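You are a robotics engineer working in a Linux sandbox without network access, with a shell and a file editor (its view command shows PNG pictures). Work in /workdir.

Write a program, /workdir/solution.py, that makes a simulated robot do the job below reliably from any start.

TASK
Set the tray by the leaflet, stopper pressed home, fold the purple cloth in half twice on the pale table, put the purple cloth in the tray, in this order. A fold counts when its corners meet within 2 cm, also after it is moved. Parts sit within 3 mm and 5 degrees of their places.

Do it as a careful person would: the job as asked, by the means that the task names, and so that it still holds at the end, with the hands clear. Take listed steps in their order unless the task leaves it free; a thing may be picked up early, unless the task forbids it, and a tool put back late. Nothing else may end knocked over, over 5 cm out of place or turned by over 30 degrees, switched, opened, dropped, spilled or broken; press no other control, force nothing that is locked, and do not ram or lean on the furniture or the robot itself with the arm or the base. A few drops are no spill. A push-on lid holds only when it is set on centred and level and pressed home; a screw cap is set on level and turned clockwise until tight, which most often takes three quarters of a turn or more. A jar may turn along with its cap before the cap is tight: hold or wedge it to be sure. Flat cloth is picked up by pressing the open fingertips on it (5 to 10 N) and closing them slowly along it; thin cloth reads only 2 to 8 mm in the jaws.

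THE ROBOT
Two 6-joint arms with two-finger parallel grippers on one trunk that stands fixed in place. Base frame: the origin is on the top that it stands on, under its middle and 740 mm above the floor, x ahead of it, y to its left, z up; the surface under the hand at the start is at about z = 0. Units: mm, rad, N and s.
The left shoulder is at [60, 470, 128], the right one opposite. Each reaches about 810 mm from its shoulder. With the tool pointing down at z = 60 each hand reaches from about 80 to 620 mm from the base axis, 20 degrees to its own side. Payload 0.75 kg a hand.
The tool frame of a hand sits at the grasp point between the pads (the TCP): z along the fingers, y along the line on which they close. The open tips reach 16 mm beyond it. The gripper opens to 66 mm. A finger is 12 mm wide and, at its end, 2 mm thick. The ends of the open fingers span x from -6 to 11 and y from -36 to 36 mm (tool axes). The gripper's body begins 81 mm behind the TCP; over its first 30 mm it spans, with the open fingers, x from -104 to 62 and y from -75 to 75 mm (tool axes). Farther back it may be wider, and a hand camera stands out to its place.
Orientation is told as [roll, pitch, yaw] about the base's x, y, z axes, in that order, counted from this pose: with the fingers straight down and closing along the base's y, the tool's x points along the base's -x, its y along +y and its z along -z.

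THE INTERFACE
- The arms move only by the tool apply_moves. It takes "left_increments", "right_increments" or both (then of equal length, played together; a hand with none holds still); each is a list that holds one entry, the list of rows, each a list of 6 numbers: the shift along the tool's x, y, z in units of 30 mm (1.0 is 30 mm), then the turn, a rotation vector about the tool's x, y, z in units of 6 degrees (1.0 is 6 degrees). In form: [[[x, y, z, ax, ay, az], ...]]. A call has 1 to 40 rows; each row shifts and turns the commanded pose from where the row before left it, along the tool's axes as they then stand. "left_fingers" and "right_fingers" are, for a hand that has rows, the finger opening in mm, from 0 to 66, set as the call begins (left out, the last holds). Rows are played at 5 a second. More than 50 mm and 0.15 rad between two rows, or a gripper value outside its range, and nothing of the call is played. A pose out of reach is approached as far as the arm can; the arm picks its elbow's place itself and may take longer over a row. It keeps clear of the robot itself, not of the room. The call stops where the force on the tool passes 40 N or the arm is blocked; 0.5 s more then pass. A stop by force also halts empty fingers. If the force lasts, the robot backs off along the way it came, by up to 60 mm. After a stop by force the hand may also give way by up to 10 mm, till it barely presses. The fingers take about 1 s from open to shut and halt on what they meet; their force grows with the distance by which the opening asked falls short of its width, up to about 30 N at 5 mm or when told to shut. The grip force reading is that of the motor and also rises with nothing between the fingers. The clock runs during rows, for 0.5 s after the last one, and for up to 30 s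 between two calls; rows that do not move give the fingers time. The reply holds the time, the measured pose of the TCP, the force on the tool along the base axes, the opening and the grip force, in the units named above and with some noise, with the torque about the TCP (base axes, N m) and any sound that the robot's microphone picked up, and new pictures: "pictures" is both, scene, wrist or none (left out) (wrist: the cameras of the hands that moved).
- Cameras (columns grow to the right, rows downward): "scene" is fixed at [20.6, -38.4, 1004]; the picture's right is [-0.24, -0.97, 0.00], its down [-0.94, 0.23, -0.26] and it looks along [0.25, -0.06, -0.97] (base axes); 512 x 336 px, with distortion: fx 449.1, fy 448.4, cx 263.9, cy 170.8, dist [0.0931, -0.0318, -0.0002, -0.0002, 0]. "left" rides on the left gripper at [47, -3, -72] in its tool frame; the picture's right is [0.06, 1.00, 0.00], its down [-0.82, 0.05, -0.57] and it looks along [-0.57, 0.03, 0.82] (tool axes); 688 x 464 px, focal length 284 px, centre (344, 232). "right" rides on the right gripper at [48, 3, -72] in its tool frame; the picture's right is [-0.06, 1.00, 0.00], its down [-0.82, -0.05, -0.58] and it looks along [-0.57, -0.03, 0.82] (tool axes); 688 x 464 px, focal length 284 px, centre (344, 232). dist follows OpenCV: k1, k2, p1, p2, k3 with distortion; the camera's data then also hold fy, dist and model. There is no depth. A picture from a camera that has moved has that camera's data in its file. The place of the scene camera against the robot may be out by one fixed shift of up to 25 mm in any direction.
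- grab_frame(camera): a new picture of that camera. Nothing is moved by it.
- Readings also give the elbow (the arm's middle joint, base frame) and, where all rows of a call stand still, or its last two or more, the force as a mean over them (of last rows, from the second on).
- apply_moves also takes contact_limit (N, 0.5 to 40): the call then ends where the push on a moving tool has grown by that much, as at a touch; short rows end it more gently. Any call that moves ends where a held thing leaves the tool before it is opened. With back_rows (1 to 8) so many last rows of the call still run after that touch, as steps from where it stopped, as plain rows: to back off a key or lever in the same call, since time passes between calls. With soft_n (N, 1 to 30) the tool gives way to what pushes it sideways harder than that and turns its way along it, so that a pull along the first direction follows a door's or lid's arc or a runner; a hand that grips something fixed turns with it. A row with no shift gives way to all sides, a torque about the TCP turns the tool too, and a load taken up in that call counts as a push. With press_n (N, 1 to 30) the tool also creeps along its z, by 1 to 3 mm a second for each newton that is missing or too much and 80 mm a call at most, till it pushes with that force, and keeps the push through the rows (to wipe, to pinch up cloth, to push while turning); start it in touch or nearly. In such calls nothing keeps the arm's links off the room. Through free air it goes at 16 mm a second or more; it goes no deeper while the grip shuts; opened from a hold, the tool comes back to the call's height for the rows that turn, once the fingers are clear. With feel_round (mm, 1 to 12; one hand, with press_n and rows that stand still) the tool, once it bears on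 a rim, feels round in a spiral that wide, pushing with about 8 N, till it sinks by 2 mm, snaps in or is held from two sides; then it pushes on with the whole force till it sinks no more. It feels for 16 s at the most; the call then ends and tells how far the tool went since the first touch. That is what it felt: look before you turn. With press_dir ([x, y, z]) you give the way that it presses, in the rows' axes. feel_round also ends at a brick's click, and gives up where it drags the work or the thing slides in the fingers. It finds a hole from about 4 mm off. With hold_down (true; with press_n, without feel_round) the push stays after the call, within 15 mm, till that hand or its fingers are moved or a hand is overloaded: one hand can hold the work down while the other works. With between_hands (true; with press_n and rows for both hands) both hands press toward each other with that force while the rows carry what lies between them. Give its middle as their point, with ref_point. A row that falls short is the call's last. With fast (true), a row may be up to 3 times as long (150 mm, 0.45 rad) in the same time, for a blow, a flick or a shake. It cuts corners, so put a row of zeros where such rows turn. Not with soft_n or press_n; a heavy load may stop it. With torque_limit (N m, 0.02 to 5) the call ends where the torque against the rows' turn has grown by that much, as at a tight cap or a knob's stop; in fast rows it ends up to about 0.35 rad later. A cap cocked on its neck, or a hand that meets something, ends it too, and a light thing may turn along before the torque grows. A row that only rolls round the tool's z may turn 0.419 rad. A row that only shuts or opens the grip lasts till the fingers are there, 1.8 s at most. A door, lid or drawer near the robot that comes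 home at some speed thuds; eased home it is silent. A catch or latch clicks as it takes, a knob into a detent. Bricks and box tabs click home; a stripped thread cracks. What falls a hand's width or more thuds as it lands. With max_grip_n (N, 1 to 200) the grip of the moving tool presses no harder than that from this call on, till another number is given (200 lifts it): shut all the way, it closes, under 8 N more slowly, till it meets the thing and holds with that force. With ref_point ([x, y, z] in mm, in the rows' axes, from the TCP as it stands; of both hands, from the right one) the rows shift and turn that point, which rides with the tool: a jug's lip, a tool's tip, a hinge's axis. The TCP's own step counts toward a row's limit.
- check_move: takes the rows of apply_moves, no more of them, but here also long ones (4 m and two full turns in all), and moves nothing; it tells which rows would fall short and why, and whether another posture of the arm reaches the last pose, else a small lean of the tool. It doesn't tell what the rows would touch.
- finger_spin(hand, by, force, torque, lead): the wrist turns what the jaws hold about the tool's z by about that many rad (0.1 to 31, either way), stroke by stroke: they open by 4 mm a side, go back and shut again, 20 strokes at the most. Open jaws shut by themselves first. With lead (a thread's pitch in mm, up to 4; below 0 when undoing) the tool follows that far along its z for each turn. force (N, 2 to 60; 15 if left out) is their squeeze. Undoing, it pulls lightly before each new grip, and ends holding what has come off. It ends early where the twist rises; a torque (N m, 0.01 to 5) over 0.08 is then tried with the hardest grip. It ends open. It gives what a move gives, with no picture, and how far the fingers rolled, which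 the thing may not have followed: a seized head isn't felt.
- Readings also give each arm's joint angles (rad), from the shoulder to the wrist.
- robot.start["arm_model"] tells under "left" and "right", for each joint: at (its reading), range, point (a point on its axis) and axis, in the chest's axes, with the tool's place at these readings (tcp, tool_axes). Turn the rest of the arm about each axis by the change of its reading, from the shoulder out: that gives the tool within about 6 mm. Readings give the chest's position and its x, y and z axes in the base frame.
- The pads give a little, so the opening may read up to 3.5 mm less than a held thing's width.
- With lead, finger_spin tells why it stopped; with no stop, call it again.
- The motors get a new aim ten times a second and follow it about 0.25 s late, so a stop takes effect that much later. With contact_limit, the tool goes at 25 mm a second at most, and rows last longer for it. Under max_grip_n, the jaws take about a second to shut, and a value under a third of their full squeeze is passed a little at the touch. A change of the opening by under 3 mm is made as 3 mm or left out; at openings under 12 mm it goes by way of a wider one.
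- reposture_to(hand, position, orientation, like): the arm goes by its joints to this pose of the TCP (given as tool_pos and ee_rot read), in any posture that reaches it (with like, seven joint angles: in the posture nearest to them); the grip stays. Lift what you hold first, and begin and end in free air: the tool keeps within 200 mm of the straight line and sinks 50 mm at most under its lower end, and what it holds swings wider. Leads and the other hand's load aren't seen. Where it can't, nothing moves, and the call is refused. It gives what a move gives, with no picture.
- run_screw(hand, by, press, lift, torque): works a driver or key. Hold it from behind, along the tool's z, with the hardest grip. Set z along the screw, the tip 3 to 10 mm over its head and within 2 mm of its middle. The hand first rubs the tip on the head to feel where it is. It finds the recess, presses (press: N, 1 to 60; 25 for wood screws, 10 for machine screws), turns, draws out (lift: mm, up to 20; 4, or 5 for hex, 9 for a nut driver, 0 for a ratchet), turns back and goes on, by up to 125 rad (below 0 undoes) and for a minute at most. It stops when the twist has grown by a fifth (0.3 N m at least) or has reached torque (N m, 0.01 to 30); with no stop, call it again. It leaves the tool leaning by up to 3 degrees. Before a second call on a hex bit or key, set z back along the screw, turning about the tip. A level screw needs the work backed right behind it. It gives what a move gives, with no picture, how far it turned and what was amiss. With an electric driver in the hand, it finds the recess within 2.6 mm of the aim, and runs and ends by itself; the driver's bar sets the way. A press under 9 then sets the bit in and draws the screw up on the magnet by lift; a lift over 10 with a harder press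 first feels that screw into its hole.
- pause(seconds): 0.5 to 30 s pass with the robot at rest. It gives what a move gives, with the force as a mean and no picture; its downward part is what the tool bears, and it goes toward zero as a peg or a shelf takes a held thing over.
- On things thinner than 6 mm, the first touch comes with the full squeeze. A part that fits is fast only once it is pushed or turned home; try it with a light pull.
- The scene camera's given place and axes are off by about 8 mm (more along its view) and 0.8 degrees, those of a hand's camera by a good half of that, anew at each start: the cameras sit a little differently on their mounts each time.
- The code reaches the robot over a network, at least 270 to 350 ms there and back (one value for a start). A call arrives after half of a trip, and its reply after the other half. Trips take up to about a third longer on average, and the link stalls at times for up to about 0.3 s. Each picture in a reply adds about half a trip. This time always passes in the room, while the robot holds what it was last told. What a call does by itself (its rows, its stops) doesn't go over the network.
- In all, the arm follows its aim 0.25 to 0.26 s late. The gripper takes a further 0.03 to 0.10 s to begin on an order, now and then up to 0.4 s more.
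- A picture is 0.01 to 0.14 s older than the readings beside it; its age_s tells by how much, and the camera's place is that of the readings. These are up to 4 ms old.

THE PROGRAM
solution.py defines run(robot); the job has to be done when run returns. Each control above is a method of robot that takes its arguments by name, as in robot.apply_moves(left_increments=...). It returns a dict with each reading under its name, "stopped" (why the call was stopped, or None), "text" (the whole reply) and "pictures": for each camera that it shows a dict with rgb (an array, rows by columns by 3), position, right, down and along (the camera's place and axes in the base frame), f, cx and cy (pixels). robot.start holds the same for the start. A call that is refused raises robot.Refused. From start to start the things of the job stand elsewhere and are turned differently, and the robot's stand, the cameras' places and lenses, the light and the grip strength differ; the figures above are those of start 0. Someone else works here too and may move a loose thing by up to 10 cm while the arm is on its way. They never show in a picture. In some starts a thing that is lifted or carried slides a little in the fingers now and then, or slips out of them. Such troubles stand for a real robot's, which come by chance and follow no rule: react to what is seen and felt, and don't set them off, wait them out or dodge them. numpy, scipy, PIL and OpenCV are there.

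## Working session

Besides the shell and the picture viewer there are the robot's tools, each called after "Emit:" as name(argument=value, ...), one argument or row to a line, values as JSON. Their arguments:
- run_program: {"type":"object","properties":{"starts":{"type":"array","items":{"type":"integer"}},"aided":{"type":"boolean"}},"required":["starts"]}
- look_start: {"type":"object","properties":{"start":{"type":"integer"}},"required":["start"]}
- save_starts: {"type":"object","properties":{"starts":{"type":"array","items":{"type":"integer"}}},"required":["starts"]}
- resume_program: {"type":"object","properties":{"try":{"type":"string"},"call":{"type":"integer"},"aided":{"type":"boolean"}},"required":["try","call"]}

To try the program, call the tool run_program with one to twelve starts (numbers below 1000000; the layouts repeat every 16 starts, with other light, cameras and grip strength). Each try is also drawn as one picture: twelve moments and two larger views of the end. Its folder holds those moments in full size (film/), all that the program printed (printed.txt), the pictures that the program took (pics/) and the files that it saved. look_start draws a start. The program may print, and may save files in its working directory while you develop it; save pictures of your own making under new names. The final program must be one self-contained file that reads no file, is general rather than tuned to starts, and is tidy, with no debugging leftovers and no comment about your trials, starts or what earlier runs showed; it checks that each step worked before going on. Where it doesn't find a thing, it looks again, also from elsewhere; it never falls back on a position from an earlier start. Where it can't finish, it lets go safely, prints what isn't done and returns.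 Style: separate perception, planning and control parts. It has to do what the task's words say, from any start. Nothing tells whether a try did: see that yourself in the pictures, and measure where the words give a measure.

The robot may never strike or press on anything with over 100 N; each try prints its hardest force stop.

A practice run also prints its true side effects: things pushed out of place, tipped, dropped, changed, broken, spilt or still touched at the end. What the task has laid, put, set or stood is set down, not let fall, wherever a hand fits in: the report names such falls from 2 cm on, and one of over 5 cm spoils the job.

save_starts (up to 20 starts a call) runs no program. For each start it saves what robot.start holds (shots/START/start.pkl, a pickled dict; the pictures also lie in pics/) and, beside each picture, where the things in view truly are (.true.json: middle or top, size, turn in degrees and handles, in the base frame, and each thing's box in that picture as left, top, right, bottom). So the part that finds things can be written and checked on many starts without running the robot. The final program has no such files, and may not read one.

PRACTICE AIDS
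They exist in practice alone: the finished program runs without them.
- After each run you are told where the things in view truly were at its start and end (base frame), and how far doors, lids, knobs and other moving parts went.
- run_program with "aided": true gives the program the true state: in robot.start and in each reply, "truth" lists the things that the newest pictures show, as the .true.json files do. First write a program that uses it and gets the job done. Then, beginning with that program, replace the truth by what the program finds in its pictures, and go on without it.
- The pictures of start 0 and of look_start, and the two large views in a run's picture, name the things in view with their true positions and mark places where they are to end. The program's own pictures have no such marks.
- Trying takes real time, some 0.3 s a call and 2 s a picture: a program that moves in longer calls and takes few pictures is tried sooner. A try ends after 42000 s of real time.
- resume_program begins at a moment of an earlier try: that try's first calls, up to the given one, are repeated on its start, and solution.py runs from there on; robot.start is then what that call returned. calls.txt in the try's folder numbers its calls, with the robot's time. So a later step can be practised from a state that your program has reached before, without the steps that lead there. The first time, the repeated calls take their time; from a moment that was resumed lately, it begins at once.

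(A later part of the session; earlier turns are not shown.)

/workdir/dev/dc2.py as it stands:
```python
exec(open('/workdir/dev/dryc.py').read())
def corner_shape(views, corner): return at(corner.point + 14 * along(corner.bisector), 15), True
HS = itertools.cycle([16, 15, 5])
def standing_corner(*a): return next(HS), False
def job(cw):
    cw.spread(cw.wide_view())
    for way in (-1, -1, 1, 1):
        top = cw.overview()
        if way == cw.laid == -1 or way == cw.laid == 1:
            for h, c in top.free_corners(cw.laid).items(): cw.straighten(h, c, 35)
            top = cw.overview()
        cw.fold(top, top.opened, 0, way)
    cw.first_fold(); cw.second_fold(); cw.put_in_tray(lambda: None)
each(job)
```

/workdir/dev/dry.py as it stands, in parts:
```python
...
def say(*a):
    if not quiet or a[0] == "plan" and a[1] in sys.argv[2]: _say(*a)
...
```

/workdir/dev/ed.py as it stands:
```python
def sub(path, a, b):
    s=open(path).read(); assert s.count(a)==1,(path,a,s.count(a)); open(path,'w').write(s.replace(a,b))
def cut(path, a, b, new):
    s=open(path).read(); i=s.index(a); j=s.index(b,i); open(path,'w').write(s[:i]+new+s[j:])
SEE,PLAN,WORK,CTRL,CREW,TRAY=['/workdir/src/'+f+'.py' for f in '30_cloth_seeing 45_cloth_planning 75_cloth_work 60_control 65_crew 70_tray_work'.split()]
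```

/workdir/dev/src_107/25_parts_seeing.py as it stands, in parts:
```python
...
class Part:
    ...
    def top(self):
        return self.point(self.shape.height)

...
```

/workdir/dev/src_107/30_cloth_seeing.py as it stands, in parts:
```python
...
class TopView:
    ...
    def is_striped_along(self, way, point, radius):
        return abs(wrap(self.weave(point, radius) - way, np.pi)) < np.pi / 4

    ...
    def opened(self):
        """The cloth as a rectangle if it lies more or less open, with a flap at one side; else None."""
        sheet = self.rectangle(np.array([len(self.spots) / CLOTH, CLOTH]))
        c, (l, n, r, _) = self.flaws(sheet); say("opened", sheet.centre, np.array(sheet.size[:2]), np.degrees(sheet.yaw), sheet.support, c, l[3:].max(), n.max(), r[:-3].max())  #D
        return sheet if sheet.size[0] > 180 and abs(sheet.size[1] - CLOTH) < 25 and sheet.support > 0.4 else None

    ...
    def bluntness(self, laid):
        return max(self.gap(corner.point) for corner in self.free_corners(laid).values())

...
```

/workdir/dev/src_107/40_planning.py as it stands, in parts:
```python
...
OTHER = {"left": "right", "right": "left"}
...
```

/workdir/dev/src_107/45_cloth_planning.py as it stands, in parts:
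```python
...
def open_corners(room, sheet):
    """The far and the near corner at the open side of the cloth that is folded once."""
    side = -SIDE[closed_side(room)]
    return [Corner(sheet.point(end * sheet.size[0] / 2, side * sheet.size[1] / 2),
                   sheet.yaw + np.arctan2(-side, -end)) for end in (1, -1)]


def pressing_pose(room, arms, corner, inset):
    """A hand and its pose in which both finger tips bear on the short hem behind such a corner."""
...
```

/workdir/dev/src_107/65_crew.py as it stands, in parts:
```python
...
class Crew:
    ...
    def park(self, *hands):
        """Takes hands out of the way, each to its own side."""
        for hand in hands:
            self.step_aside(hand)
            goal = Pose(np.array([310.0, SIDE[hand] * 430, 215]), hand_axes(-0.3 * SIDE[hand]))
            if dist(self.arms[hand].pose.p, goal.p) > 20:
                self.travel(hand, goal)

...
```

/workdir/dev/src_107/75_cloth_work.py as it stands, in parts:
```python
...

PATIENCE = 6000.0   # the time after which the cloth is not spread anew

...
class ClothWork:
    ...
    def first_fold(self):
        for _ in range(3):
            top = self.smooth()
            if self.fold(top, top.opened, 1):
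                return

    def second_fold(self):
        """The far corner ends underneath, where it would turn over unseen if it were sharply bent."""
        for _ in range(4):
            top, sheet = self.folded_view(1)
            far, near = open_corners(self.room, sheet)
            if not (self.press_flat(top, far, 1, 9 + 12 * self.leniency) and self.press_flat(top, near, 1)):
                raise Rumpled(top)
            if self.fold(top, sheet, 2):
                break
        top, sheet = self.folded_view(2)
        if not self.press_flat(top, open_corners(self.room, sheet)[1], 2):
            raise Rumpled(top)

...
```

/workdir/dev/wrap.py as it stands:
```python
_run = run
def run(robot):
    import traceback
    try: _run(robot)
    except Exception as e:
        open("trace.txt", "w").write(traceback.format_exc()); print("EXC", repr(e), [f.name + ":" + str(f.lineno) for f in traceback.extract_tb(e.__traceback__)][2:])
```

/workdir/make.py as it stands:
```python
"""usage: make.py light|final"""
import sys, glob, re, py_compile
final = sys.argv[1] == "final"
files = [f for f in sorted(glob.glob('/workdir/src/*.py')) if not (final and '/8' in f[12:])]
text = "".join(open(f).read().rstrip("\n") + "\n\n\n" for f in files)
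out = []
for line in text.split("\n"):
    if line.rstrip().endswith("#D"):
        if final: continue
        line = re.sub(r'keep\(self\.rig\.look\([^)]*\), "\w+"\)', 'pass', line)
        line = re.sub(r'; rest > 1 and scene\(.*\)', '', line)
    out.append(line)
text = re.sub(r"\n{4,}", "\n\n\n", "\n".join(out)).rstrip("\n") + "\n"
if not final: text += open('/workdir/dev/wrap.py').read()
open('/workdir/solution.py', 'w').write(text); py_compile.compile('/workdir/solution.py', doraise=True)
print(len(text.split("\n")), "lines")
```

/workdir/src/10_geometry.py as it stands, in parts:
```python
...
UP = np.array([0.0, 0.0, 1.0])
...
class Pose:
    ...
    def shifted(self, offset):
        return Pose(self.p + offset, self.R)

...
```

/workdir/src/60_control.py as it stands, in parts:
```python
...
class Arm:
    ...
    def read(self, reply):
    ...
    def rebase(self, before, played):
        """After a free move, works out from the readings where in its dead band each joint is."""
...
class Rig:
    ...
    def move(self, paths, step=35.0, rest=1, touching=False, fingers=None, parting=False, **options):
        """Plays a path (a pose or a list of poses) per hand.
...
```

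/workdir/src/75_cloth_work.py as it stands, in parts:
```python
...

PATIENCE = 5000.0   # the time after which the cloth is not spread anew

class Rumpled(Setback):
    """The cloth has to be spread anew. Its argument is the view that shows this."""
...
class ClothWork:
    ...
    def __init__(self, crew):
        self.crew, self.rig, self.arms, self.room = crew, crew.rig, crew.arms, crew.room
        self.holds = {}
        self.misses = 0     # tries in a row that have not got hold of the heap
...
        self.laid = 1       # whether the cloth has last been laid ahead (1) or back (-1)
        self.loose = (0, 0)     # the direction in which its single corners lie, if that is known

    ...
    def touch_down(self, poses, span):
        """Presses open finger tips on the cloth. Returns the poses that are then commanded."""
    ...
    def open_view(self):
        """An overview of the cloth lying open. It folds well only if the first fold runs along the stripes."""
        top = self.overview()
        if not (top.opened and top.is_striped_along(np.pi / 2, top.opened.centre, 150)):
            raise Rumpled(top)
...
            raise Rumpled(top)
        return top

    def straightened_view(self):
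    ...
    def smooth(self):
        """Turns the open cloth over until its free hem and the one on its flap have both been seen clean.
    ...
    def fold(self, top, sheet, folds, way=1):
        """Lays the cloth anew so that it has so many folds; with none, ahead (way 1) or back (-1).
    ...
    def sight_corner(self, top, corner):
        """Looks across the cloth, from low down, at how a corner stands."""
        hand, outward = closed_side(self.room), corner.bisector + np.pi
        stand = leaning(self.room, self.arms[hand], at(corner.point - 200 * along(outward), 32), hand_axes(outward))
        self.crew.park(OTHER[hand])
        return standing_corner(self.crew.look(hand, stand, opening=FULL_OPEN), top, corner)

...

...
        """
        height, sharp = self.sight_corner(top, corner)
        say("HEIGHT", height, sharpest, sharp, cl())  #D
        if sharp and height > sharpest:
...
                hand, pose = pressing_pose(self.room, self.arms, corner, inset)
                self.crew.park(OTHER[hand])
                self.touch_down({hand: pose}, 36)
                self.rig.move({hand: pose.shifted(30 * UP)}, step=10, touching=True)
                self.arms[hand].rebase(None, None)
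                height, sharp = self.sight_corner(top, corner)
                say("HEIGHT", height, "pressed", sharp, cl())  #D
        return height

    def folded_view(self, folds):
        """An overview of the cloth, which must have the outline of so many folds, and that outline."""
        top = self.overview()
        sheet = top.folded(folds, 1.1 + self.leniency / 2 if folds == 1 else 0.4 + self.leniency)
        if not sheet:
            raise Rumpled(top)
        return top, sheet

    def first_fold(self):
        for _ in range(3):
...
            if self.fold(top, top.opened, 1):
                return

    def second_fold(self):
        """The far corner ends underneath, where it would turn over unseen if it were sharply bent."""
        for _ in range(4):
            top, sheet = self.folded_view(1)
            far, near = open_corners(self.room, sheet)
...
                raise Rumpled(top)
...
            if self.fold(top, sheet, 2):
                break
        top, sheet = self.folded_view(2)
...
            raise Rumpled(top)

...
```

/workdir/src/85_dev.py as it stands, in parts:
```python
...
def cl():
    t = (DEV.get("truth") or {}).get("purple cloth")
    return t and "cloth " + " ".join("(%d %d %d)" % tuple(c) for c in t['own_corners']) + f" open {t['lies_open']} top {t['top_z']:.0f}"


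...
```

```bash
cd /workdir && python3 - <<'EOF'
exec(open('/workdir/dev/ed.py').read())
sub(WORK, "PATIENCE = 6000.0 ", "PATIENCE = 5000.0 ")
sub(WORK, """        self.laid = 1       # whether""", """        self.tucked = 0     # spreadings in a row that have left a corner folded far in
        self.laid = 1       # whether""")
sub(WORK, """        if not (top.opened and top.is_striped_along(np.pi / 2, top.opened.centre, 150)
                and top.bluntness(self.laid) < 50):
            raise Rumpled(top)
        return top
""", """        if not (top.opened and top.is_striped_along(np.pi / 2, top.opened.centre, 150)):
            raise Rumpled(top)
        if top.bluntness(self.laid) > min(50 + 20 * self.tucked, 90):
            self.tucked += 1
            raise Rumpled(top)
        return top
""")
cut(WORK, "    def press_flat(self", "    def folded_view(self", '''    def press_flat(self, top, corner, low, sharpest=np.inf):
        """Presses an open corner if it stands higher than `low`. Returns how high it then stands.

        A corner that is bent up sharply to more than the height `sharpest` is beyond help.
        """
        height, sharp = self.sight_corner(top, corner)
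        say("HEIGHT", height, sharpest, sharp, cl())  #D
        if sharp and height > sharpest:
            return np.inf
        for inset, margin in ((34, 0), (42, 3)):
            if height > low + margin:
                hand, pose = pressing_pose(self.room, self.arms, corner, inset)
                self.crew.park(OTHER[hand])
                self.touch_down({hand: pose}, 36)
                self.rig.move({hand: pose.shifted(30 * UP)}, step=10, touching=True)
                self.arms[hand].rebase(None, None)
                height, sharp = self.sight_corner(top, corner)
                say("HEIGHT", height, "pressed", sharp, cl())  #D
        return height

''')
sub(WORK, """            top = self.smooth()
            if self.fold(top, top.opened, 1):
""", """            top, self.tucked = self.smooth(), 0
            if self.fold(top, top.opened, 1):
""")
sub(WORK, """            if not (self.press_flat(top, far, 1, 9 + 12 * self.leniency) and self.press_flat(top, near, 1)):
                raise Rumpled(top)
""", """            if self.press_flat(top, far, 7, 9 + 12 * self.leniency) > 12 + 8 * self.leniency:
                raise Rumpled(top)
            self.press_flat(top, near, 7)
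""")
sub(WORK, """        if not self.press_flat(top, open_corners(self.room, sheet)[1], 2):
""", """        if self.press_flat(top, open_corners(self.room, sheet)[1], 10.5) > 10.5 + 12 * self.leniency ** 3:
""")
EOF
python3 make.py light && (time python3 dev/dc2.py "[12,7]" q 2>&1 | tail -8) ; (time python3 dev/dry.py "[2]" none 2>&1 | tail -5)
```

```text
3244 lines
12 ok None [275. -60.] 4750 [23, 5] [['spread', 'open_out', 'lay_diagonal', 'release', 'fingers', ('right', 'tray', array([ 406., -221.,   20.]))]]
7 ok None [275.  20.] 4672 [21, 9] [['first_fold', 'fold', 'drape', 'carry', ('right', 'pole', array([140., -59., 173.]))]]
== layout 2
  ok rows 968 t 8
real	0m27.625s
user	0m27.562s
sys	0m0.192s

real	0m8.115s
user	0m8.294s
sys	0m0.027s
```

```bash
cd /workdir && python3 make.py final && cp -r src dev/src_108 && cp solution.py dev/solution_108.py && grep -nE "say\(|keep\(|DEV|show_top|pickle|open\(|truth|#D" solution.py; awk 'length>120' solution.py | wc -l; python3 -m pyflakes solution.py 2>&1 | head; python3 - <<'EOF'
import ast, builtins, symtable
src=open('/workdir/solution.py').read()
ns={}; exec(compile(src,'s','exec'),ns) if False else None
import importlib.util,sys
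spec=importlib.util.spec_from_file_location('solution','/workdir/solution.py'); m=importlib.util.module_from_spec(spec); sys.modules['solution']=m; spec.loader.exec_module(m)
def walk(t):
    for s in t.get_symbols():
        if s.is_global() and s.is_referenced() and not hasattr(m,s.get_name()) and not hasattr(builtins,s.get_name()): print('undefined',t.get_name(),s.get_name())
    for c in t.get_children(): walk(c)
walk(symtable.symtable(src,'s','exec')); print('checked')
EOF
df -h /workdir | tail -1; free -g | head -2
```

```text
3084 lines
461:    def _keep(self, good):
479:        self._keep(self.errors < 3.5)
0
python3.13: No module named pyflakes
undefined top z
undefined top xs
undefined top thick
undefined top x
undefined top y
undefined top self
checked
/dev/vda        252G   23G   59G  28% /
               total        used        free      shared  buff/cache   available
Mem:               3           0           3           0           0           3
```

Emit:
run_program(
  starts=[208,209,210,211,212,213,214,215,216,217,218,219],
)

```text
start 208: the program ran to its end; ended at 1726 s after 597 calls; force stops 0; side effects: none; picture: runs/108_start208/film.png
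truly, at the start (base frame, mm): compress tray middle [321.0, -365.0, 11.0], turned -94.0 degrees; teal flask middle [435.0, 15.0, 36.0], turned 173.0 degrees; dipping bowl middle [394.0, 180.0, 25.0], turned 92.0 degrees; cork stopper middle [317.0, 234.0, 21.0], turned -66.0 degrees; purple cloth middle [379.0, -24.0, 21.0], its own corners [[407.0, 13.0, 3.0], [388.0, -100.0, 1.0], [336.0, 37.0, 21.0], [369.0, 98.0, 2.0]], 22% lying open; pale table top [335.0, -60.0, 0.0], turned -90.0 degrees; tray top [324.0, -320.0, 8.0], turned -94.0 degrees; small board middle [308.0, 230.0, 10.0], turned -66.0 degrees; leaflet middle [593.0, -53.0, 133.0], turned -95.0 degrees; yellow t-shirt middle [323.0, 445.0, 35.0], its own corners (two of the hem, then the upper outer ends) [[262.0, 443.0, 2.0], [320.0, 448.0, 1.0], [357.0, 352.0, 1.0], [280.0, 516.0, 1.0]], the middle of its top edge [407.0, 431.0, 2.0], 19% lying open
truly, at the end (base frame, mm): compress tray middle [321.0, -365.0, 11.0], turned -94.0 degrees; teal flask middle [366.0, -471.0, 44.0], turned 53.0 degrees; dipping bowl middle [269.0, -464.0, 29.0], turned -58.0 degrees; cork stopper middle [366.0, -471.0, 81.0], turned -167.0 degrees; purple cloth middle [326.0, -302.0, 11.0], its own corners [[402.0, -240.0, 16.0], [395.0, -232.0, 9.0], [400.0, -235.0, 9.0], [401.0, -244.0, 11.0]], 26% lying open; pale table top [335.0, -60.0, 0.0], turned -90.0 degrees; tray top [324.0, -320.0, 8.0], turned -94.0 degrees; yellow t-shirt middle [323.0, 445.0, 35.0], its own corners (two of the hem, then the upper outer ends) [[262.0, 443.0, 2.0], [320.0, 448.0, 1.0], [357.0, 352.0, 1.0], [280.0, 516.0, 1.0]], the middle of its top edge [407.0, 431.0, 2.0], 19% lying open; small board middle [307.0, 231.0, 10.0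], turned -66.0 degrees

start 209: the program ran to its end; ended at 4805 s after 1660 calls; force stops 0; side effects: none; picture: runs/108_start209/film.png
truly, at the start (base frame, mm): compress tray middle [357.0, -372.0, 11.0], turned -82.0 degrees; teal flask middle [449.0, 25.0, 36.0], turned 4.0 degrees; dipping bowl middle [330.0, 74.0, 21.0], turned -16.0 degrees; cork stopper middle [321.0, 239.0, 21.0], turned -88.0 degrees; purple cloth middle [376.0, -6.0, 21.0], its own corners [[395.0, 30.0, 1.0], [414.0, -93.0, 1.0], [374.0, 37.0, 5.0], [337.0, 88.0, 49.0]], 23% lying open; pale table top [335.0, -60.0, 0.0], turned -90.0 degrees; tray top [351.0, -327.0, 8.0], turned -82.0 degrees; small board middle [311.0, 238.0, 10.0], turned -88.0 degrees; leaflet middle [615.0, -41.0, 133.0], turned -91.0 degrees; yellow t-shirt middle [323.0, 445.0, 35.0], its own corners (two of the hem, then the upper outer ends) [[262.0, 443.0, 2.0], [320.0, 448.0, 1.0], [357.0, 352.0, 1.0], [280.0, 516.0, 1.0]], the middle of its top edge [407.0, 431.0, 2.0], 19% lying open
truly, at the end (base frame, mm): compress tray middle [357.0, -372.0, 11.0], turned -82.0 degrees; teal flask middle [423.0, -467.0, 44.0], turned -92.0 degrees; dipping bowl middle [326.0, -479.0, 29.0], turned -16.0 degrees; cork stopper middle [423.0, -467.0, 81.0], turned 167.0 degrees; purple cloth middle [349.0, -346.0, 12.0], its own corners [[273.0, -283.0, 9.0], [278.0, -280.0, 19.0], [279.0, -278.0, 20.0], [279.0, -292.0, 16.0]], 26% lying open; pale table top [335.0, -60.0, 0.0], turned -90.0 degrees; tray top [351.0, -327.0, 8.0], turned -82.0 degrees; yellow t-shirt middle [323.0, 445.0, 35.0], its own corners (two of the hem, then the upper outer ends) [[262.0, 443.0, 2.0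], [320.0, 448.0, 1.0], [357.0, 352.0, 1.0], [280.0, 516.0, 1.0]], the middle of its top edge [407.0, 431.0, 2.0], 19% lying open; small board middle [311.0, 239.0, 10.0], turned -88.0 degrees

start 210: the program ran to its end; ended at 875 s after 330 calls; force stops 0; side effects: none; picture: runs/108_start210/film.png
truly, at the start (base frame, mm): compress tray middle [313.0, -362.0, 11.0], turned -87.0 degrees; teal flask middle [424.0, -4.0, 36.0], turned 23.0 degrees; dipping bowl middle [205.0, 243.0, 29.0], turned -119.0 degrees; cork stopper middle [318.0, 243.0, 21.0], turned -94.0 degrees; purple cloth middle [326.0, -6.0, 20.0], its own corners [[344.0, 39.0, 3.0], [346.0, -89.0, 1.0], [331.0, 1.0, 36.0], [296.0, 84.0, 1.0]], 26% lying open; pale table top [335.0, -60.0, 0.0], turned -90.0 degrees; tray top [311.0, -317.0, 8.0], turned -87.0 degrees; small board middle [308.0, 243.0, 10.0], turned -94.0 degrees; leaflet middle [615.0, -70.0, 133.0], turned -93.0 degrees; yellow t-shirt middle [324.0, 445.0, 35.0], its own corners (two of the hem, then the upper outer ends) [[263.0, 443.0, 2.0], [320.0, 448.0, 1.0], [357.0, 352.0, 1.0], [280.0, 516.0, 1.0]], the middle of its top edge [407.0, 431.0, 2.0], 19% lying open
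truly, at the end (base frame, mm): compress tray middle [313.0, -362.0, 11.0], turned -87.0 degrees; teal flask middle [370.0, -461.0, 44.0], turned 23.0 degrees; dipping bowl middle [272.0, -466.0, 29.0], turned 91.0 degrees; cork stopper middle [370.0, -461.0, 81.0], turned 165.0 degrees; purple cloth middle [306.0, -307.0, 11.0], its own corners [[237.0, -235.0, 13.0], [237.0, -241.0, 13.0], [232.0, -242.0, 9.0], [239.0, -237.0, 9.0]], 26% lying open; pale table top [335.0, -60.0, 0.0], turned -90.0 degrees; tray top [311.0, -317.0, 8.0], turned -87.0 degrees; yellow t-shirt middle [324.0, 445.0, 35.0], its own corners (two of the hem, then the upper outer ends) [[263.0, 443.0, 2.0], [320.0, 448.0, 1.0], [357.0, 352.0, 1.0], [280.0, 516.0, 1.0]], the middle of its top edge [407.0, 431.0, 2.0], 19% lying open; small board middle [307.0, 243.0, 10.0], turned -94.0 degrees

start 211: the program ran to its end; ended at 2326 s after 873 calls; force stops 0; side effects: none; picture: runs/108_start211/film.png
truly, at the start (base frame, mm): compress tray middle [347.0, -368.0, 11.0], turned -87.0 degrees; teal flask middle [365.0, 183.0, 44.0], turned 147.0 degrees; dipping bowl middle [443.0, 32.0, 21.0], turned 80.0 degrees; cork stopper middle [338.0, 238.0, 21.0], turned -93.0 degrees; purple cloth middle [350.0, 4.0, 19.0], its own corners [[378.0, 50.0, 1.0], [365.0, -74.0, 1.0], [311.0, 62.0, 22.0], [327.0, 128.0, 2.0]], 23% lying open; pale table top [335.0, -60.0, 0.0], turned -90.0 degrees; tray top [344.0, -323.0, 8.0], turned -87.0 degrees; small board middle [328.0, 239.0, 10.0], turned -93.0 degrees; leaflet middle [616.0, -51.0, 133.0], turned -92.0 degrees; yellow t-shirt middle [323.0, 445.0, 35.0], its own corners (two of the hem, then the upper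 outer ends) [[262.0, 443.0, 2.0], [320.0, 448.0, 1.0], [357.0, 352.0, 1.0], [280.0, 516.0, 1.0]], the middle of its top edge [407.0, 431.0, 2.0], 19% lying open
truly, at the end (base frame, mm): compress tray middle [347.0, -368.0, 11.0], turned -87.0 degrees; teal flask middle [406.0, -466.0, 44.0], turned 88.0 degrees; dipping bowl middle [308.0, -472.0, 29.0], turned 7.0 degrees; cork stopper middle [406.0, -466.0, 81.0], turned -165.0 degrees; purple cloth middle [340.0, -312.0, 11.0], its own corners [[270.0, -242.0, 18.0], [281.0, -259.0, 27.0], [272.0, -247.0, 13.0], [286.0, -249.0, 10.0]], 26% lying open; pale table top [335.0, -60.0, 0.0], turned -90.0 degrees; tray top [344.0, -323.0, 8.0], turned -87.0 degrees; small board middle [327.0, 240.0, 10.0], turned -93.0 degrees

start 212: the program ran to its end; ended at 1612 s after 580 calls; force stops 0; side effects: none; picture: runs/108_start212/film.png
truly, at the start (base frame, mm): compress tray middle [292.0, -400.0, 11.0], turned -82.0 degrees; teal flask middle [297.0, 60.0, 36.0], turned -55.0 degrees; dipping bowl middle [127.0, 196.0, 26.0], turned 51.0 degrees; cork stopper middle [263.0, 190.0, 21.0], turned -94.0 degrees; purple cloth middle [261.0, -40.0, 18.0], its own corners [[288.0, 1.0, 1.0], [295.0, -132.0, 1.0], [258.0, 7.0, 9.0], [216.0, 64.0, 1.0]], 24% lying open; pale table top [285.0, -110.0, 0.0], turned -90.0 degrees; tray top [285.0, -355.0, 8.0], turned -82.0 degrees; small board middle [253.0, 191.0, 10.0], turned -94.0 degrees; leaflet middle [573.0, -126.0, 133.0], turned -93.0 degrees; yellow t-shirt middle [274.0, 395.0, 35.0], its own corners (two of the hem, then the upper outer ends) [[213.0, 393.0, 2.0], [270.0, 398.0, 1.0], [307.0, 302.0, 1.0], [230.0,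 466.0, 1.0]], the middle of its top edge [357.0, 381.0, 2.0], 19% lying open
truly, at the end (base frame, mm): compress tray middle [291.0, -401.0, 11.0], turned -82.0 degrees; teal flask middle [357.0, -495.0, 44.0], turned -130.0 degrees; dipping bowl middle [261.0, -508.0, 29.0], turned -55.0 degrees; cork stopper middle [357.0, -495.0, 81.0], turned 174.0 degrees; purple cloth middle [286.0, -361.0, 11.0], its own corners [[347.0, -282.0, 9.0], [348.0, -290.0, 9.0], [350.0, -289.0, 16.0], [342.0, -282.0, 10.0]], 27% lying open; pale table top [285.0, -110.0, 0.0], turned -90.0 degrees; tray top [285.0, -356.0, 8.0], turned -82.0 degrees; yellow t-shirt middle [274.0, 395.0, 35.0], its own corners (two of the hem, then the upper outer ends) [[213.0, 393.0, 2.0], [270.0, 398.0, 1.0], [307.0, 302.0, 1.0], [230.0, 466.0, 1.0]], the middle of its top edge [357.0, 381.0, 2.0], 19% lying open; small board middle [253.0, 192.0, 10.0], turned -94.0 degrees; leaflet middle [573.0, -126.0, 133.0], turned -93.0 degrees

start 213: the program ran to its end; ended at 2778 s after 576 calls; force stops 0; side effects: none; picture: runs/108_start213/film.png
truly, at the start (base frame, mm): compress tray middle [355.0, -409.0, 11.0], turned -110.0 degrees; teal flask middle [234.0, 309.0, 18.0], turned -9.0 degrees; dipping bowl middle [447.0, -65.0, 21.0], turned -150.0 degrees; cork stopper middle [305.0, 186.0, 21.0], turned -99.0 degrees; purple cloth middle [298.0, -55.0, 18.0], its own corners [[336.0, -20.0, 2.0], [343.0, -150.0, 1.0], [275.0, 8.0, 34.0], [270.0, 65.0, 4.0]], 24% lying open; pale table top [335.0, -110.0, 0.0], turned -90.0 degrees; tray top [370.0, -367.0, 8.0], turned -110.0 degrees; small board middle [296.0, 187.0, 10.0], turned -99.0 degrees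; leaflet middle [620.0, -110.0, 133.0], turned -90.0 degrees; yellow t-shirt middle [323.0, 395.0, 34.0], its own corners (two of the hem, then the upper outer ends) [[262.0, 393.0, 2.0], [320.0, 398.0, 1.0], [357.0, 302.0, 1.0], [280.0, 466.0, 1.0]], the middle of its top edge [407.0, 381.0, 2.0], 19% lying open
truly, at the end (base frame, mm): compress tray middle [355.0, -409.0, 11.0], turned -110.0 degrees; teal flask middle [262.0, 290.0, 17.0], turned -149.0 degrees; dipping bowl middle [447.0, -65.0, 21.0], turned -150.0 degrees; cork stopper middle [305.0, 185.0, 21.0], turned -99.0 degrees; purple cloth middle [336.0, -150.0, 22.0], its own corners [[398.0, -125.0, 1.0], [328.0, -234.0, 1.0], [321.0, -85.0, 1.0], [347.0, -86.0, 1.0]], 20% lying open; pale table top [335.0, -110.0, 0.0], turned -90.0 degrees; tray top [370.0, -367.0, 8.0], turned -110.0 degrees; yellow t-shirt middle [323.0, 395.0, 34.0], its own corners (two of the hem, then the upper outer ends) [[262.0, 393.0, 2.0], [320.0, 398.0, 1.0], [357.0, 302.0, 1.0], [280.0, 466.0, 1.0]], the middle of its top edge [407.0, 381.0, 2.0], 19% lying open; small board middle [296.0, 186.0, 10.0], turned -99.0 degrees
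Not done: setting the tray and folding the cloth and putting it in the tray (the flask is not in its place).

start 214: the program ran to its end; ended at 2823 s after 1004 calls; force stops 0; side effects: none; picture: runs/108_start214/film.png
truly, at the start (base frame, mm): compress tray middle [289.0, -339.0, 11.0], turned -94.0 degrees; teal flask middle [332.0, 104.0, 36.0], turned 133.0 degrees; dipping bowl middle [150.0, 269.0, 25.0], turned 61.0 degrees; cork stopper middle [290.0, 248.0, 21.0], turned -93.0 degrees; purple cloth middle [324.0, -19.0, 17.0], its own corners [[377.0, -7.0, 3.0], [376.0, -104.0, 1.0], [297.0, 26.0, 27.0], [298.0, 79.0, 4.0]], 25% lying open; pale table top [285.0, -60.0, 0.0], turned -90.0 degrees; tray top [293.0, -294.0, 8.0], turned -94.0 degrees; small board middle [280.0, 248.0, 10.0], turned -93.0 degrees; leaflet middle [578.0, -62.0, 133.0], turned -89.0 degrees; yellow t-shirt middle [274.0, 445.0, 35.0], its own corners (two of the hem, then the upper outer ends) [[213.0, 443.0, 2.0], [270.0, 448.0, 1.0], [307.0, 352.0, 1.0], [230.0, 516.0, 1.0]], the middle of its top edge [357.0, 431.0, 2.0], 19% lying open
truly, at the end (base frame, mm): compress tray middle [290.0, -339.0, 11.0], turned -95.0 degrees; teal flask middle [335.0, -445.0, 44.0], turned 118.0 degrees; dipping bowl middle [237.0, -437.0, 29.0], turned 70.0 degrees; cork stopper middle [335.0, -445.0, 81.0], turned 164.0 degrees; purple cloth middle [297.0, -281.0, 12.0], its own corners [[234.0, -204.0, 16.0], [241.0, -221.0, 15.0], [242.0, -207.0, 15.0], [245.0, -202.0, 12.0]], 25% lying open; pale table top [285.0, -60.0, 0.0], turned -90.0 degrees; tray top [294.0, -294.0, 8.0], turned -95.0 degrees; yellow t-shirt middle [274.0, 445.0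, 35.0], its own corners (two of the hem, then the upper outer ends) [[213.0, 443.0, 2.0], [270.0, 448.0, 1.0], [307.0, 352.0, 1.0], [230.0, 516.0, 1.0]], the middle of its top edge [357.0, 431.0, 2.0], 19% lying open; small board middle [279.0, 249.0, 10.0], turned -93.0 degrees

start 215: the program ran to its end; ended at 1472 s after 547 calls; force stops 0; side effects: none; picture: runs/108_start215/film.png
truly, at the start (base frame, mm): compress tray middle [285.0, -337.0, 11.0], turned -76.0 degrees; teal flask middle [334.0, 143.0, 36.0], turned 156.0 degrees; dipping bowl middle [170.0, 300.0, 29.0], turned 126.0 degrees; cork stopper middle [282.0, 287.0, 21.0], turned -84.0 degrees; purple cloth middle [329.0, 91.0, 20.0], its own corners [[357.0, 130.0, 1.0], [363.0, 2.0, 1.0], [303.0, 122.0, 20.0], [353.0, 172.0, 35.0]], 28% lying open; pale table top [285.0, -10.0, 0.0], turned -90.0 degrees; tray top [274.0, -294.0, 8.0], turned -76.0 degrees; small board middle [272.0, 286.0, 10.0], turned -84.0 degrees; leaflet middle [574.0, -13.0, 133.0], turned -91.0 degrees; yellow t-shirt middle [274.0, 495.0, 35.0], its own corners (two of the hem, then the upper outer ends) [[213.0, 493.0, 2.0], [270.0, 498.0, 1.0], [307.0, 402.0, 1.0], [230.0, 566.0, 1.0]], the middle of its top edge [357.0, 481.0, 2.0], 19% lying open
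truly, at the end (base frame, mm): compress tray middle [285.0, -337.0, 11.0], turned -76.0 degrees; teal flask middle [360.0, -424.0, 44.0], turned 68.0 degrees; dipping bowl middle [266.0, -447.0, 29.0], turned 10.0 degrees; cork stopper middle [360.0, -424.0, 81.0], turned -179.0 degrees; purple cloth middle [271.0, -284.0, 11.0], its own corners [[195.0, -224.0, 15.0], [196.0, -224.0, 16.0], [188.0, -234.0, 9.0], [194.0, -225.0, 9.0]], 27% lying open; pale table top [285.0, -10.0, 0.0], turned -90.0 degrees; tray top [274.0, -293.0, 8.0], turned -76.0 degrees; yellow t-shirt middle [274.0, 495.0, 35.0], its own corners (two of the hem, then the upper outer ends) [[213.0, 493.0, 2.0], [270.0, 498.0, 1.0], [307.0, 402.0, 1.0], [230.0, 566.0, 1.0]], the middle of its top edge [357.0, 481.0, 2.0], 19% lying open; small board middle [272.0, 287.0, 10.0], turned -84.0 degrees

start 216: the program ran to its end; ended at 2300 s after 906 calls; force stops 0; side effects: none; picture: runs/108_start216/film.png
truly, at the start (base frame, mm): compress tray middle [332.0, -377.0, 11.0], turned -99.0 degrees; teal flask middle [454.0, -149.0, 36.0], turned -117.0 degrees; dipping bowl middle [176.0, 245.0, 21.0], turned 144.0 degrees; cork stopper middle [359.0, 259.0, 21.0], turned -89.0 degrees; purple cloth middle [405.0, -44.0, 20.0], its own corners [[431.0, 1.0, 3.0], [444.0, -118.0, 1.0], [374.0, 3.0, 26.0], [368.0, 70.0, 3.0]], 24% lying open; pale table top [335.0, -60.0, 0.0], turned -90.0 degrees; tray top [339.0, -332.0, 8.0], turned -99.0 degrees; small board middle [349.0, 259.0, 10.0], turned -89.0 degrees; leaflet middle [614.0, -38.0, 133.0], turned -94.0 degrees; yellow t-shirt middle [323.0, 445.0, 35.0], its own corners (two of the hem, then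 the upper outer ends) [[262.0, 443.0, 2.0], [320.0, 448.0, 1.0], [357.0, 352.0, 1.0], [280.0, 516.0, 1.0]], the middle of its top edge [407.0, 431.0, 2.0], 19% lying open
truly, at the end (base frame, mm): compress tray middle [334.0, -377.0, 11.0], turned -99.0 degrees; teal flask middle [371.0, -486.0, 44.0], turned -166.0 degrees; dipping bowl middle [274.0, -471.0, 29.0], turned 98.0 degrees; cork stopper middle [371.0, -486.0, 81.0], turned 152.0 degrees; purple cloth middle [336.0, -317.0, 11.0], its own corners [[273.0, -243.0, 15.0], [282.0, -239.0, 20.0], [277.0, -238.0, 11.0], [275.0, -248.0, 9.0]], 26% lying open; pale table top [335.0, -60.0, 0.0], turned -90.0 degrees; tray top [341.0, -333.0, 8.0], turned -99.0 degrees; yellow t-shirt middle [323.0, 445.0, 35.0], its own corners (two of the hem, then the upper outer ends) [[262.0, 443.0, 2.0], [320.0, 448.0, 1.0], [357.0, 352.0, 1.0], [280.0, 516.0, 1.0]], the middle of its top edge [407.0, 431.0, 2.0], 19% lying open; small board middle [349.0, 259.0, 10.0], turned -89.0 degrees

start 217: the program ran to its end; ended at 2036 s after 753 calls; force stops 0; side effects: none; picture: runs/108_start217/film.png
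truly, at the start (base frame, mm): compress tray middle [312.0, -330.0, 11.0], turned -82.0 degrees; teal flask middle [441.0, 89.0, 36.0], turned -48.0 degrees; dipping bowl middle [367.0, 196.0, 21.0], turned 93.0 degrees; cork stopper middle [361.0, 308.0, 21.0], turned -90.0 degrees; purple cloth middle [333.0, 76.0, 19.0], its own corners [[352.0, 116.0, 1.0], [363.0, -17.0, 1.0], [349.0, 108.0, 25.0], [283.0, 172.0, 2.0]], 22% lying open; pale table top [335.0, -10.0, 0.0], turned -90.0 degrees; tray top [306.0, -286.0, 8.0], turned -82.0 degrees; small board middle [351.0, 308.0, 10.0], turned -90.0 degrees; leaflet middle [617.0, -13.0, 133.0], turned -93.0 degrees; yellow t-shirt middle [324.0, 495.0, 35.0], its own corners (two of the hem, then the upper outer ends) [[263.0, 493.0, 2.0], [320.0, 498.0, 1.0], [357.0, 402.0, 1.0], [280.0, 566.0, 1.0]], the middle of its top edge [407.0, 481.0, 2.0], 19% lying open
truly, at the end (base frame, mm): compress tray middle [312.0, -330.0, 11.0], turned -82.0 degrees; teal flask middle [379.0, -423.0, 44.0], turned 103.0 degrees; dipping bowl middle [282.0, -437.0, 29.0], turned -59.0 degrees; cork stopper middle [379.0, -423.0, 81.0], turned 121.0 degrees; purple cloth middle [303.0, -275.0, 12.0], its own corners [[225.0, -216.0, 11.0], [233.0, -208.0, 9.0], [232.0, -211.0, 16.0], [230.0, -212.0, 16.0]], 26% lying open; pale table top [335.0, -10.0, 0.0], turned -90.0 degrees; tray top [306.0, -286.0, 8.0], turned -82.0 degrees; yellow t-shirt middle [324.0, 495.0, 35.0], its own corners (two of the hem, then the upper outer ends) [[263.0, 493.0, 2.0], [320.0, 498.0, 1.0], [357.0, 402.0, 1.0], [280.0, 566.0, 1.0]], the middle of its top edge [407.0, 481.0, 2.0], 19% lying open; small board middle [350.0, 309.0,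 10.0], turned -90.0 degrees

start 218: the program ran to its end; ended at 1549 s after 549 calls; force stops 0; side effects: none; picture: runs/108_start218/film.png
truly, at the start (base frame, mm): compress tray middle [357.0, -367.0, 11.0], turned -71.0 degrees; teal flask middle [387.0, 315.0, 44.0], turned -94.0 degrees; dipping bowl middle [319.0, 86.0, 21.0], turned -27.0 degrees; cork stopper middle [326.0, 250.0, 21.0], turned -77.0 degrees; purple cloth middle [381.0, -8.0, 21.0], its own corners [[395.0, 35.0, 3.0], [408.0, -83.0, 1.0], [328.0, 22.0, 43.0], [338.0, 103.0, 44.0]], 21% lying open; pale table top [335.0, -60.0, 0.0], turned -90.0 degrees; tray top [343.0, -324.0, 8.0], turned -71.0 degrees; small board middle [317.0, 247.0, 10.0], turned -77.0 degrees; leaflet middle [625.0, -62.0, 133.0], turned -92.0 degrees; yellow t-shirt middle [324.0, 445.0, 35.0], its own corners (two of the hem, then the upper outer ends) [[263.0, 443.0, 2.0], [320.0, 448.0, 1.0], [357.0, 352.0, 1.0], [280.0, 516.0, 1.0]], the middle of its top edge [407.0, 431.0, 2.0], 19% lying open
truly, at the end (base frame, mm): compress tray middle [357.0, -366.0, 11.0], turned -71.0 degrees; teal flask middle [439.0, -446.0, 44.0], turned 132.0 degrees; dipping bowl middle [347.0, -478.0, 29.0], turned -132.0 degrees; cork stopper middle [439.0, -446.0, 81.0], turned -180.0 degrees; purple cloth middle [342.0, -321.0, 11.0], its own corners [[259.0, -265.0, 13.0], [256.0, -279.0, 11.0], [265.0, -264.0, 14.0], [264.0, -264.0, 13.0]], 27% lying open; pale table top [335.0, -60.0, 0.0], turned -90.0 degrees; tray top [343.0, -324.0, 8.0], turned -71.0 degrees; yellow t-shirt middle [324.0, 445.0, 35.0], its own corners (two of the hem, then the upper outer ends) [[263.0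, 443.0, 2.0], [320.0, 448.0, 1.0], [357.0, 352.0, 1.0], [280.0, 516.0, 1.0]], the middle of its top edge [407.0, 431.0, 2.0], 19% lying open; small board middle [317.0, 248.0, 10.0], turned -77.0 degrees

start 219: the program ran to its end; ended at 1186 s after 434 calls; force stops 0; side effects: none; picture: runs/108_start219/film.png
truly, at the start (base frame, mm): compress tray middle [328.0, -339.0, 11.0], turned -98.0 degrees; teal flask middle [430.0, 79.0, 36.0], turned -140.0 degrees; dipping bowl middle [225.0, 318.0, 29.0], turned -139.0 degrees; cork stopper middle [319.0, 284.0, 21.0], turned -85.0 degrees; purple cloth middle [321.0, 78.0, 18.0], its own corners [[363.0, 110.0, 1.0], [337.0, -11.0, 1.0], [326.0, 122.0, 30.0], [320.0, 204.0, 3.0]], 24% lying open; pale table top [335.0, -10.0, 0.0], turned -90.0 degrees; tray top [334.0, -294.0, 8.0], turned -98.0 degrees; small board middle [309.0, 283.0, 10.0], turned -85.0 degrees; leaflet middle [611.0, -12.0, 133.0], turned -89.0 degrees; yellow t-shirt middle [324.0, 495.0, 35.0], its own corners (two of the hem, then the upper outer ends) [[263.0, 493.0, 2.0], [320.0, 498.0, 1.0], [357.0, 402.0, 1.0], [280.0, 566.0, 1.0]], the middle of its top edge [407.0, 481.0, 2.0], 19% lying open
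truly, at the end (base frame, mm): compress tray middle [328.0, -339.0, 11.0], turned -98.0 degrees; teal flask middle [367.0, -447.0, 44.0], turned 113.0 degrees; dipping bowl middle [270.0, -434.0, 29.0], turned 140.0 degrees; cork stopper middle [367.0, -447.0, 81.0], turned 162.0 degrees; purple cloth middle [333.0, -289.0, 11.0], its own corners [[277.0, -205.0, 13.0], [285.0, -208.0, 13.0], [274.0, -213.0, 9.0], [278.0, -207.0, 9.0]], 26% lying open; pale table top [335.0, -10.0, 0.0], turned -90.0 degrees; tray top [334.0, -295.0, 8.0], turned -98.0 degrees; yellow t-shirt middle [324.0, 495.0, 35.0], its own corners (two of the hem, then the upper outer ends) [[263.0, 493.0, 2.0], [320.0, 498.0, 1.0], [357.0, 402.0, 1.0], [280.0, 566.0, 1.0]], the middle of its top edge [407.0, 481.0, 2.0], 19% lying open; small board middle [308.0, 283.0, 10.0], turned -85.0 degrees
```

```bash
cd /workdir && python3 - <<'EOF'
import numpy as np, itertools
C={208:[[402,-240,16],[395,-232,9],[400,-235,9],[401,-244,11]],
209:[[273,-283,9],[278,-280,19],[279,-278,20],[279,-292,16]],
210:[[237,-235,13],[237,-241,13],[232,-242,9],[239,-237,9]],
211:[[270,-242,18],[281,-259,27],[272,-247,13],[286,-249,10]],
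212:[[347,-282,9],[348,-290,9],[350,-289,16],[342,-282,10]],
214:[[234,-204,16],[241,-221,15],[242,-207,15],[245,-202,12]],
215:[[195,-224,15],[196,-224,16],[188,-234,9],[194,-225,9]],
216:[[273,-243,15],[282,-239,20],[277,-238,11],[275,-248,9]],
217:[[225,-216,11],[233,-208,9],[232,-211,16],[230,-212,16]],
218:[[259,-265,13],[256,-279,11],[265,-264,14],[264,-264,13]],
219:[[277,-205,13],[285,-208,13],[274,-213,9],[278,-207,9]]}
for k,c in C.items():
    c=np.array(c,float); print(k,{f"{i}{j}":round(float(np.linalg.norm(c[i]-c[j])),1) for i,j in itertools.combinations(range(4),2)}, 'xy',round(max(np.linalg.norm(a[:2]-b[:2]) for a in c for b in c),1))
EOF
cat runs/108_start213/printed.txt; wc -l runs/108_start213/calls.txt; head -120 runs/108_start213/calls.txt | cut -c1-220
```

```text
208 {'01': 12.7, '02': 8.8, '03': 6.5, '12': 5.8, '13': 13.6, '23': 9.3} xy 13.4
209 {'01': 11.6, '02': 13.5, '03': 12.9, '12': 2.4, '13': 12.4, '23': 14.6} xy 14.0
210 {'01': 6.0, '02': 9.5, '03': 4.9, '12': 6.5, '13': 6.0, '23': 8.6} xy 8.6
211 {'01': 22.2, '02': 7.3, '03': 19.2, '12': 20.5, '13': 20.3, '23': 14.5} xy 20.2
212 {'01': 8.1, '02': 10.3, '03': 5.1, '12': 7.3, '13': 10.0, '23': 12.2} xy 10.6
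214 {'01': 18.4, '02': 8.6, '03': 11.9, '12': 14.0, '13': 19.6, '23': 6.6} xy 19.4
215 {'01': 1.4, '02': 13.6, '03': 6.2, '12': 14.6, '13': 7.3, '23': 10.8} xy 12.8
216 {'01': 11.0, '02': 7.5, '03': 8.1, '12': 10.3, '13': 15.8, '23': 10.4} xy 11.4
217 {'01': 11.5, '02': 9.9, '03': 8.1, '12': 7.7, '13': 8.6, '23': 2.2} xy 11.3
218 {'01': 14.5, '02': 6.2, '03': 5.1, '12': 17.7, '13': 17.1, '23': 1.4} xy 17.5
219 {'01': 8.5, '02': 9.4, '03': 4.6, '12': 12.7, '13': 8.1, '23': 7.2} xy 12.1
Not done: setting the tray and folding the cloth and putting it in the tray (the flask is not in its place).
576 runs/108_start213/calls.txt
1 2.1 s apply_moves
2 4.9 s apply_moves
3 8.2 s apply_moves
4 11.0 s apply_moves
5 15.1 s apply_moves
6 17.8 s apply_moves
7 22.3 s apply_moves
8 25.6 s apply_moves
9 29.3 s apply_moves
10 61.9 s apply_moves
11 68.5 s apply_moves
12 71.0 s apply_moves
13 73.1 s apply_moves
14 75.2 s apply_moves
15 77.5 s apply_moves
16 79.0 s apply_moves
17 80.7 s apply_moves
18 82.4 s apply_moves
19 85.2 s apply_moves
20 86.8 s apply_moves
21 90.3 s apply_moves
22 93.2 s apply_moves
23 96.2 s apply_moves
24 99.5 s apply_moves
25 102.2 s apply_moves
26 106.2 s apply_moves
27 108.9 s apply_moves
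28 113.4 s apply_moves
29 116.8 s apply_moves
30 120.4 s apply_moves
31 152.4 s apply_moves
32 157.3 s apply_moves
33 160.3 s apply_moves
34 163.0 s apply_moves
35 166.3 s apply_moves
36 169.0 s apply_moves
37 173.1 s apply_moves
38 175.8 s apply_moves
39 180.2 s apply_moves
40 183.5 s apply_moves
41 187.2 s apply_moves
42 191.1 s apply_moves
43 195.0 s apply_moves
44 200.1 s apply_moves
45 202.6 s apply_moves
46 205.7 s apply_moves
47 208.3 s apply_moves
48 212.2 s apply_moves
49 214.7 s apply_moves
50 249.7 s apply_moves
51 254.3 s apply_moves
52 257.2 s apply_moves
53 260.1 s apply_moves
54 263.4 s apply_moves
55 266.1 s apply_moves
56 270.2 s apply_moves
57 273.0 s apply_moves
58 277.6 s apply_moves
59 281.0 s apply_moves
60 284.7 s apply_moves
61 288.6 s apply_moves
62 292.6 s apply_moves
63 297.8 s apply_moves
64 300.3 s apply_moves
65 303.2 s apply_moves
66 305.9 s apply_moves
67 309.8 s apply_moves
68 312.3 s apply_moves
69 338.8 s apply_moves
70 342.3 s apply_moves
71 343.9 s apply_moves
72 345.2 s apply_moves
73 346.6 s apply_moves
74 348.3 s apply_moves
75 349.6 s apply_moves
76 351.9 s apply_moves
77 354.0 s apply_moves
78 360.1 s apply_moves
79 364.8 s apply_moves
80 366.7 s apply_moves
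81 368.7 s apply_moves
82 374.7 s apply_moves
83 377.6 s apply_moves
84 380.5 s apply_moves
85 383.8 s apply_moves
86 386.5 s apply_moves
87 390.6 s apply_moves
88 393.3 s apply_moves
89 397.8 s apply_moves
90 401.1 s apply_moves
91 404.8 s apply_moves
92 440.6 s apply_moves
93 445.5 s apply_moves
94 448.4 s apply_moves
95 451.3 s apply_moves
96 454.6 s apply_moves
97 457.3 s apply_moves
98 461.4 s apply_moves
99 464.1 s apply_moves
100 468.6 s apply_moves
101 471.9 s apply_moves
102 475.6 s apply_moves
103 479.5 s apply_moves
104 483.4 s apply_moves
105 488.6 s apply_moves
106 491.1 s apply_moves
107 494.1 s apply_moves
108 496.8 s apply_moves
109 500.7 s apply_moves
110 503.2 s apply_moves
111 538.1 s apply_moves
112 542.6 s apply_moves
113 545.5 s apply_moves
114 548.4 s apply_moves
115 551.7 s apply_moves
116 554.4 s apply_moves
117 558.5 s apply_moves
118 561.2 s apply_moves
119 565.7 s apply_moves
120 569.0 s apply_moves
```

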